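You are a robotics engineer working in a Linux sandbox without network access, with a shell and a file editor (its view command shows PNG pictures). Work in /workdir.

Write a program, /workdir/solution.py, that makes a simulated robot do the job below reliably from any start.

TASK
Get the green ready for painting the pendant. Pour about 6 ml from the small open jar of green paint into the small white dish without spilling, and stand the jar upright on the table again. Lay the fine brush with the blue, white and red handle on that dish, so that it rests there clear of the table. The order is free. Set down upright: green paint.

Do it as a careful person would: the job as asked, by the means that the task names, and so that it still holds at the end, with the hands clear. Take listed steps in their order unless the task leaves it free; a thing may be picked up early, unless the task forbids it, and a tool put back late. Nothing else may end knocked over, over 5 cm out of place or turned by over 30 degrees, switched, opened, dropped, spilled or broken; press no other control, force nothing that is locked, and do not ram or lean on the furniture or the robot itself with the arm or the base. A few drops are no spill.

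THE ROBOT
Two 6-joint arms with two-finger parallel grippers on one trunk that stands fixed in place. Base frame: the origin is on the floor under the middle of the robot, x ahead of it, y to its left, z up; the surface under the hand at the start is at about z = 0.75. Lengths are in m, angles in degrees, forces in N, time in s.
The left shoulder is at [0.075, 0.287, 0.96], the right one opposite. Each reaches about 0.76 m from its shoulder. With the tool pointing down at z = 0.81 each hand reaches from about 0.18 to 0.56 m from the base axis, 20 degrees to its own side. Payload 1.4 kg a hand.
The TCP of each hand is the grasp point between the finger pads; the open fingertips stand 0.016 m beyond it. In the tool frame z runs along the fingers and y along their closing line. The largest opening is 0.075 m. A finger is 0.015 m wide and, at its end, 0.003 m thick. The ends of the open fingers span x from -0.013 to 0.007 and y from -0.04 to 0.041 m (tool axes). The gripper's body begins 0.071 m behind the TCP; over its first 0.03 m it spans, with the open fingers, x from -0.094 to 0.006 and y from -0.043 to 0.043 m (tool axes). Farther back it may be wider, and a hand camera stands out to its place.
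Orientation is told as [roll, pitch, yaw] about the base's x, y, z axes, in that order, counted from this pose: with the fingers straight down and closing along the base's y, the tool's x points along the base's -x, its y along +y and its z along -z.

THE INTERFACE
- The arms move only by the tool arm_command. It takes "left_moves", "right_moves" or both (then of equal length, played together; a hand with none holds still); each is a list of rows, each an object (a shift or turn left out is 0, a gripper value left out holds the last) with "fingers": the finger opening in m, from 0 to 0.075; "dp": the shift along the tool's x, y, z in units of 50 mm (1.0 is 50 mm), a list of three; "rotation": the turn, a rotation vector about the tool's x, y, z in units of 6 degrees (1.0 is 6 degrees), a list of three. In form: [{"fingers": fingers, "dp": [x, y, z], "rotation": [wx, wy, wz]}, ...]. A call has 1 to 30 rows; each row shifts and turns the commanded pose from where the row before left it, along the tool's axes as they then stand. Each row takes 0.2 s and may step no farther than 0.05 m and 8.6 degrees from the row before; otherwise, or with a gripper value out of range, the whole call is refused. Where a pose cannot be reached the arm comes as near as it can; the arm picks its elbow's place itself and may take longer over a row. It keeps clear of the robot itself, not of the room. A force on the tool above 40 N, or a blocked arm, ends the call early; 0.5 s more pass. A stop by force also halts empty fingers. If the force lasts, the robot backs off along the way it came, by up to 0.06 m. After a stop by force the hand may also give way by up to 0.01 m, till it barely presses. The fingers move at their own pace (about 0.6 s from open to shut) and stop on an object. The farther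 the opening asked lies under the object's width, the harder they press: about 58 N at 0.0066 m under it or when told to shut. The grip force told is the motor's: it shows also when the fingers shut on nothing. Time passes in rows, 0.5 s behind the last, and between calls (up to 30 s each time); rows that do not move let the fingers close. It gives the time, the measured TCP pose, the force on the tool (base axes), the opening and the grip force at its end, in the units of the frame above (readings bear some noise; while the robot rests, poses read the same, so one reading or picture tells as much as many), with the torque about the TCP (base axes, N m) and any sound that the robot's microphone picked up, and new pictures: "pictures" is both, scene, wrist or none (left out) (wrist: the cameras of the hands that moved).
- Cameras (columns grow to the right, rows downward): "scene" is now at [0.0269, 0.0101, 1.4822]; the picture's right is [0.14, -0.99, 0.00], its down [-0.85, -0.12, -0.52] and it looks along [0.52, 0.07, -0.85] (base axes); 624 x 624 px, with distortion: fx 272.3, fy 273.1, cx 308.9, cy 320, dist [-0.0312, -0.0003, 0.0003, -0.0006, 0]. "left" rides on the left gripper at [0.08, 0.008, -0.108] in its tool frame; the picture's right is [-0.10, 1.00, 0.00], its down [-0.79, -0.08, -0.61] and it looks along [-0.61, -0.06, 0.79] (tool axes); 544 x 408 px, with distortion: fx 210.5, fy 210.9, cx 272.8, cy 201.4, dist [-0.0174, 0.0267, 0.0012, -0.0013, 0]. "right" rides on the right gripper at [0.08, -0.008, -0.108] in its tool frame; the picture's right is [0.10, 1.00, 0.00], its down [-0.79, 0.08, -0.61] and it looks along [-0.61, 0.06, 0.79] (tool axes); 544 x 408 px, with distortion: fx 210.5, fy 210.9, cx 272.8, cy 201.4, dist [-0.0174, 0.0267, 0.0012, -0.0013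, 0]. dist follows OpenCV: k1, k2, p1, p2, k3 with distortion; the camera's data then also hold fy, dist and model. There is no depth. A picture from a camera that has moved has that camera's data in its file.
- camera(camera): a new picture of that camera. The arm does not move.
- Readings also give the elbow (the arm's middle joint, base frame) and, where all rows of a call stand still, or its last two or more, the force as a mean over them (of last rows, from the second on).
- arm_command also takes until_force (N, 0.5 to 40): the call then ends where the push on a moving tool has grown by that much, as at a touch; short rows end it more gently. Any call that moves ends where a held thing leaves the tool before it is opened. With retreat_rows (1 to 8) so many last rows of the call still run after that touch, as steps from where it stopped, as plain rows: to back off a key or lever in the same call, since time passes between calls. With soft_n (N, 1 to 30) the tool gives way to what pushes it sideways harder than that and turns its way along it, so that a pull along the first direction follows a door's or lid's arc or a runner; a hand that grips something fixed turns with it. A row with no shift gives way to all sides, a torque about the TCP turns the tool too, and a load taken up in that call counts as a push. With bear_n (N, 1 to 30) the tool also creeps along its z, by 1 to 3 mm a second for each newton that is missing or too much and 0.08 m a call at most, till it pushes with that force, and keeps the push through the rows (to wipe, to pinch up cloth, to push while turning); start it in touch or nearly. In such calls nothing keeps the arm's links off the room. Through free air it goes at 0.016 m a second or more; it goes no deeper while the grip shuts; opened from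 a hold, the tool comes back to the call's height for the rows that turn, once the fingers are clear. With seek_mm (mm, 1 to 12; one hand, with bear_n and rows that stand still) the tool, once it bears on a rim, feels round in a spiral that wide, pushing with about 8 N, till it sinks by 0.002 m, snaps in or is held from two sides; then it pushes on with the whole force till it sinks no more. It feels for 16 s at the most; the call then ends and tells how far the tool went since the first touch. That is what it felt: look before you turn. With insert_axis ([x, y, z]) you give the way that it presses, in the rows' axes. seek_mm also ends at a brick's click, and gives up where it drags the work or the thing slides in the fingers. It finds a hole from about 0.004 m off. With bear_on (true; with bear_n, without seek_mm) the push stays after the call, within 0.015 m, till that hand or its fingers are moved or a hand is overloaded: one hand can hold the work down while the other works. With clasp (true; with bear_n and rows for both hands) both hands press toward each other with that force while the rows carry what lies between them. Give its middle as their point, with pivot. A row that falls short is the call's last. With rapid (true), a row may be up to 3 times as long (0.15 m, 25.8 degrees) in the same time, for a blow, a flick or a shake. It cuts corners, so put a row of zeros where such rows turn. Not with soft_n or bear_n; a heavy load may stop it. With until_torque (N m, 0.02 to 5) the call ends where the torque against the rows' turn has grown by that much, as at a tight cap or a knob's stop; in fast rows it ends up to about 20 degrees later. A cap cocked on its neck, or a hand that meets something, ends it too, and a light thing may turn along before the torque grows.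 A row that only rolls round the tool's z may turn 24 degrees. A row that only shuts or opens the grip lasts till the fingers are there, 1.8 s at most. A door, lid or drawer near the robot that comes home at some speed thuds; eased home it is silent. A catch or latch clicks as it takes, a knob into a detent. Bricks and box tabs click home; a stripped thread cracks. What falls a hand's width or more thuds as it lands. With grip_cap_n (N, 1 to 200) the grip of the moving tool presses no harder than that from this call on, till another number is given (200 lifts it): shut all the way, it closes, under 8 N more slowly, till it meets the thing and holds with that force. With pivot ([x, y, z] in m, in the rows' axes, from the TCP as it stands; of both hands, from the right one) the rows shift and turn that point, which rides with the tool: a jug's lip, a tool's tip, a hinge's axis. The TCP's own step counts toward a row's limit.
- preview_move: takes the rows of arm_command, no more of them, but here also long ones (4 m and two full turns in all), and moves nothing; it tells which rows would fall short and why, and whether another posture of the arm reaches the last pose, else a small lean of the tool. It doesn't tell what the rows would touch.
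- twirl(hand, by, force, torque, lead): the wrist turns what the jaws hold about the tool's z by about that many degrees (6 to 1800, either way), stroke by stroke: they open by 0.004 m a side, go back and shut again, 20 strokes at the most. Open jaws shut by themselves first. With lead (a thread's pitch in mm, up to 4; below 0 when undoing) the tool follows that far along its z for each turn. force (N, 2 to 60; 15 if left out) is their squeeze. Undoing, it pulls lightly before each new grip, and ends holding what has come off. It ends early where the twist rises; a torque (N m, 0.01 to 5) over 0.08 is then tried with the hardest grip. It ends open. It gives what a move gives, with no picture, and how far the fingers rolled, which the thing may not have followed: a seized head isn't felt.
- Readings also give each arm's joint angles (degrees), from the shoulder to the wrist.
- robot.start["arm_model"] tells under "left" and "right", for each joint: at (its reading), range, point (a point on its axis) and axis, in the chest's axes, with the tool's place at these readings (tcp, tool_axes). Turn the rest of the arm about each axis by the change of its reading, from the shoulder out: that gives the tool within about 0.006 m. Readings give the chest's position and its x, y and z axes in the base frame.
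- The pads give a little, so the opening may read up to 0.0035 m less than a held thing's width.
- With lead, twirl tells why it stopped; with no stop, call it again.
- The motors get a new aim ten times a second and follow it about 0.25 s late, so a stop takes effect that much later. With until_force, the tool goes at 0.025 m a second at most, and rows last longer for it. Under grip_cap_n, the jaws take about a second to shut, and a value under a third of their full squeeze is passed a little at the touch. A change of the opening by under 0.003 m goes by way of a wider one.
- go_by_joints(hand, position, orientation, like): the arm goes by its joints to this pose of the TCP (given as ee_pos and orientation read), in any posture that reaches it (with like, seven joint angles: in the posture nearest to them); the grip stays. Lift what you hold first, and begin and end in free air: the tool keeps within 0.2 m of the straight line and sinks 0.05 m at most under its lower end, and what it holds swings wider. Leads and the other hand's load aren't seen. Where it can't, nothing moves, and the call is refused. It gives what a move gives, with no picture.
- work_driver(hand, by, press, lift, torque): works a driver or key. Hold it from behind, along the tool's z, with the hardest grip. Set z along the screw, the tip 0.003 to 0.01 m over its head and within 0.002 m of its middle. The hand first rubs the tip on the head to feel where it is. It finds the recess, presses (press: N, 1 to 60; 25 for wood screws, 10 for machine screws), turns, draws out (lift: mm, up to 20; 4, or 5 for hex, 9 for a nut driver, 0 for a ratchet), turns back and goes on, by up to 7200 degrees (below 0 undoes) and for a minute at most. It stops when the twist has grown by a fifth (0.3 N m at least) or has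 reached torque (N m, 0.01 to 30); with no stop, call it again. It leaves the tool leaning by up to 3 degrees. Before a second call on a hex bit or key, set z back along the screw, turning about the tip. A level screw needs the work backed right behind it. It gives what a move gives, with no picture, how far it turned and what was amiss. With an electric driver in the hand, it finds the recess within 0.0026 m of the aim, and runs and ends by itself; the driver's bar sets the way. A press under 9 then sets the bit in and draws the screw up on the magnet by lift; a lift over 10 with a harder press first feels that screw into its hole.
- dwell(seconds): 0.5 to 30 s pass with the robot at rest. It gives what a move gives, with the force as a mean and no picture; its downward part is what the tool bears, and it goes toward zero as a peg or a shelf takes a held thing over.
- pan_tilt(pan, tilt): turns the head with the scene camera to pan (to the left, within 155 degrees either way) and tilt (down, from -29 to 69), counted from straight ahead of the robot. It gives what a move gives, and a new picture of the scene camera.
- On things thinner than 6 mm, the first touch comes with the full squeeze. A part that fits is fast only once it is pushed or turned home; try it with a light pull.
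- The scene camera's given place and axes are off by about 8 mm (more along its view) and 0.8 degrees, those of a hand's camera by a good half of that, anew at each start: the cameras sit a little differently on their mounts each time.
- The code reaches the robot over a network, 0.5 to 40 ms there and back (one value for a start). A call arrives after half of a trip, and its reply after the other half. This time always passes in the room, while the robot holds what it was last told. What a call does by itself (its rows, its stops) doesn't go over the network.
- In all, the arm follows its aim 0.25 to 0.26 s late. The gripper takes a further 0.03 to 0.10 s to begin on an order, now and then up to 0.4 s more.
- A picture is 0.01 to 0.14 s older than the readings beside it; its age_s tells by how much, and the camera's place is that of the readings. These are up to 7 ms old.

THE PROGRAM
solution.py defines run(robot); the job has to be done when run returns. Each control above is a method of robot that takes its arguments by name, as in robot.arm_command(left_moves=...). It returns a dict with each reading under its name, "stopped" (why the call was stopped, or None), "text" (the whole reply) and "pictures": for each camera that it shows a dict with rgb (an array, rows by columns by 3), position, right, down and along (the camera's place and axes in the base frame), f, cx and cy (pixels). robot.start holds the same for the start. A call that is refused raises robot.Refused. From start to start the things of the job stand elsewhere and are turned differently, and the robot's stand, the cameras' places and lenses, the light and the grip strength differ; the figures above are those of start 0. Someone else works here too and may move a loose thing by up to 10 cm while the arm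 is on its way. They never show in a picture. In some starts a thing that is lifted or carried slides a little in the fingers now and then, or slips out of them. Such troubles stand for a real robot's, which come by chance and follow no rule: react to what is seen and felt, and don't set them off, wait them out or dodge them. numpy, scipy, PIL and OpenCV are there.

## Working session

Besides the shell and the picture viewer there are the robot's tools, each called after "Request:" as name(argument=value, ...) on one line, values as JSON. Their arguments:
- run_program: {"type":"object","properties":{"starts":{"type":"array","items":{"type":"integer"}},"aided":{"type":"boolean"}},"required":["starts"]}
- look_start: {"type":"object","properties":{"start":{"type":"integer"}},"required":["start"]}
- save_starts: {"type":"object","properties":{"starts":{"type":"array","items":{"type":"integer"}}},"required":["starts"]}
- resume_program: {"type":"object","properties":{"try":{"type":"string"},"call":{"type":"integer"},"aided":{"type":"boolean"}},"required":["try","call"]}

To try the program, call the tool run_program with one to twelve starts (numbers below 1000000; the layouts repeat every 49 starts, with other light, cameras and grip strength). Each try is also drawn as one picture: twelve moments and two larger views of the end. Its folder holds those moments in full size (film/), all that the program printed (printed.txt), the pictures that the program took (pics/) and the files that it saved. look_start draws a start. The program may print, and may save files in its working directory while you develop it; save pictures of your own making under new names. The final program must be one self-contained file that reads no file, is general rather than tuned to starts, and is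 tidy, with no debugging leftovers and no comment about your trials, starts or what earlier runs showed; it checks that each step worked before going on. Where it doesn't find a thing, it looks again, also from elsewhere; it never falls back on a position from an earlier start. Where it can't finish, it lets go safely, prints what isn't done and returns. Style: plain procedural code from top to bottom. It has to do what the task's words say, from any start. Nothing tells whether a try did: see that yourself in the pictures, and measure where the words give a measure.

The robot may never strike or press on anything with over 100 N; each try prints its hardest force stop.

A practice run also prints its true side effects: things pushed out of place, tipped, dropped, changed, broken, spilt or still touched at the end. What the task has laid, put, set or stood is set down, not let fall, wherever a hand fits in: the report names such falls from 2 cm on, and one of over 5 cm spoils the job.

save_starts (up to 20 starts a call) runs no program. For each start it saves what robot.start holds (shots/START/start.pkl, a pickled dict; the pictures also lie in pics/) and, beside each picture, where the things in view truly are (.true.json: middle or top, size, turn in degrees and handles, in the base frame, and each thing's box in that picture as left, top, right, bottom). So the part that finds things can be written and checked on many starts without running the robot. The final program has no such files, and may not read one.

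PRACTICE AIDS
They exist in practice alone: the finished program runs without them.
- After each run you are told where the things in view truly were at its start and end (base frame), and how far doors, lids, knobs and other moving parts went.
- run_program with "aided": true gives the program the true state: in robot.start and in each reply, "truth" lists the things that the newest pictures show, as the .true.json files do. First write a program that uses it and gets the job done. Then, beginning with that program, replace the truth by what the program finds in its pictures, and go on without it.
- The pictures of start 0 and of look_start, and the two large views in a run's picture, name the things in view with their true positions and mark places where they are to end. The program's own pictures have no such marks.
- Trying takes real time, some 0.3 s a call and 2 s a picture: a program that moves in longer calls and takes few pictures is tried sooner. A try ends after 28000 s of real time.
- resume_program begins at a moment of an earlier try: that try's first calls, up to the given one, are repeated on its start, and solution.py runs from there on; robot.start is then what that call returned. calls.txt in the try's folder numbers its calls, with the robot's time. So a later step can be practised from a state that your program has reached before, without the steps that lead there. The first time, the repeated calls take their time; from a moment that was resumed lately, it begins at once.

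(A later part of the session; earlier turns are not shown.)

View /workdir/pics/m.png

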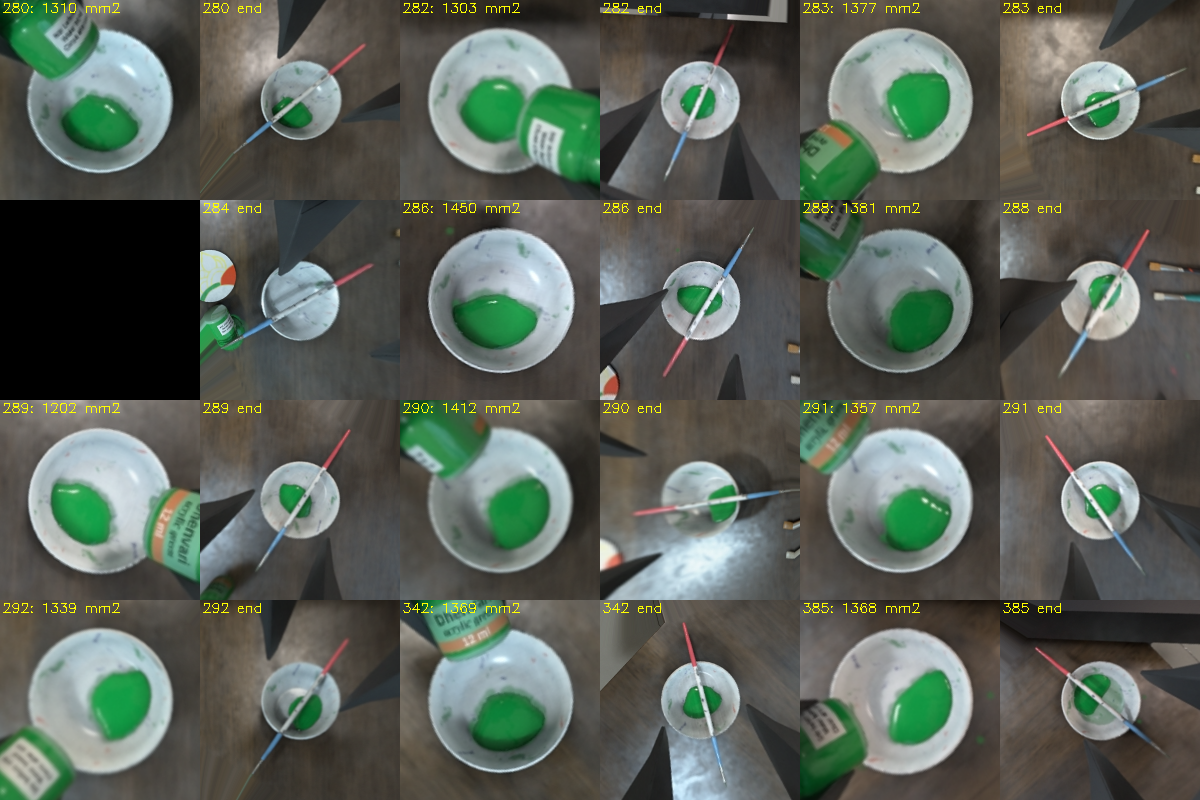

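```bash
cd /workdir; ls runs | tail -15; ls runs/063_start289; cat runs/063_start289/printed.txt; cat runs/063_start385/printed.txt
```

```text
062_start276
062_start278
062_start279
063_start280
063_start282
063_start283
063_start284
063_start286
063_start288
063_start289
063_start290
063_start291
063_start292
063_start342
063_start385
calls.txt
film
film.png
pics
printed.txt
solution.py
Setback: the jar has slid in the fingers
Setback: the jar has left the fingers
```

```bash
cd /workdir; cmp solution.py runs/063_start385/solution.py && cmp solution.py runs/062_start258/solution.py && echo "same as the tried file"; python -m py_compile solution.py && echo compiles; grep -nE "^(import|from) " solution.py; echo ---; grep -nEi "open\(|pickle|truth|\.json|imwrite|imread|np\.(load|save)|sleep|debug|todo|trial|run 0|start [0-9]" solution.py; echo ---; grep -n "print(" solution.py; echo ---; for d in runs/062_start* runs/063_start*; do if [ -s $d/printed.txt ]; then echo "$d: $(tr '\n' '|' < $d/printed.txt)"; fi; done
```

```text
same as the tried file
compiles
7:from itertools import product
8:from types import SimpleNamespace
10:import cv2
11:import numpy as np
12:from scipy import ndimage
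13:from scipy.optimize import minimize
14:from scipy.spatial.transform import Rotation
---
---
574:        print(f"The {hand} hand is left out: its camera shows nothing")
1184:            print("Setback:", trouble)
1200:            print("Not done:", name)
---
runs/062_start258: Setback: the brush is not where it was expected|
runs/062_start270: Setback: the jar has slid in the fingers|
runs/062_start272: Setback: the brush is not where it was expected|
runs/062_start275: Setback: the jar is not standing where it was expected|Setback: the brush is not where it was expected|
runs/063_start280: Setback: the brush is not where it was expected|
runs/063_start282: Setback: the jar has left the fingers|
runs/063_start284: Setback: the jar has left the fingers|Setback: the jar is not standing where it was expected|Setback: the jar is not standing where it was expected|Setback: the jar is not standing where it was expected|Setback: the jar is not standing where it was expected|Setback: the jar is not standing where it was expected|Setback: the jar is not standing where it was expected|Not done: pouring the paint|Setback: the jar is not standing where it was expected|Setback: the jar is not standing where it was expected|Setback: the jar is not standing where it was expected|Setback: the jar is not standing where it was expected|Setback: the jar is not standing where it was expected|Setback: the jar is not standing where it was expected|Setback: the jar is not standing where it was expected|Not done: standing the jar upright|
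runs/063_start288: Setback: the brush is not where it was expected|
runs/063_start289: Setback: the jar has slid in the fingers|Setback: the jar has left the fingers|
```

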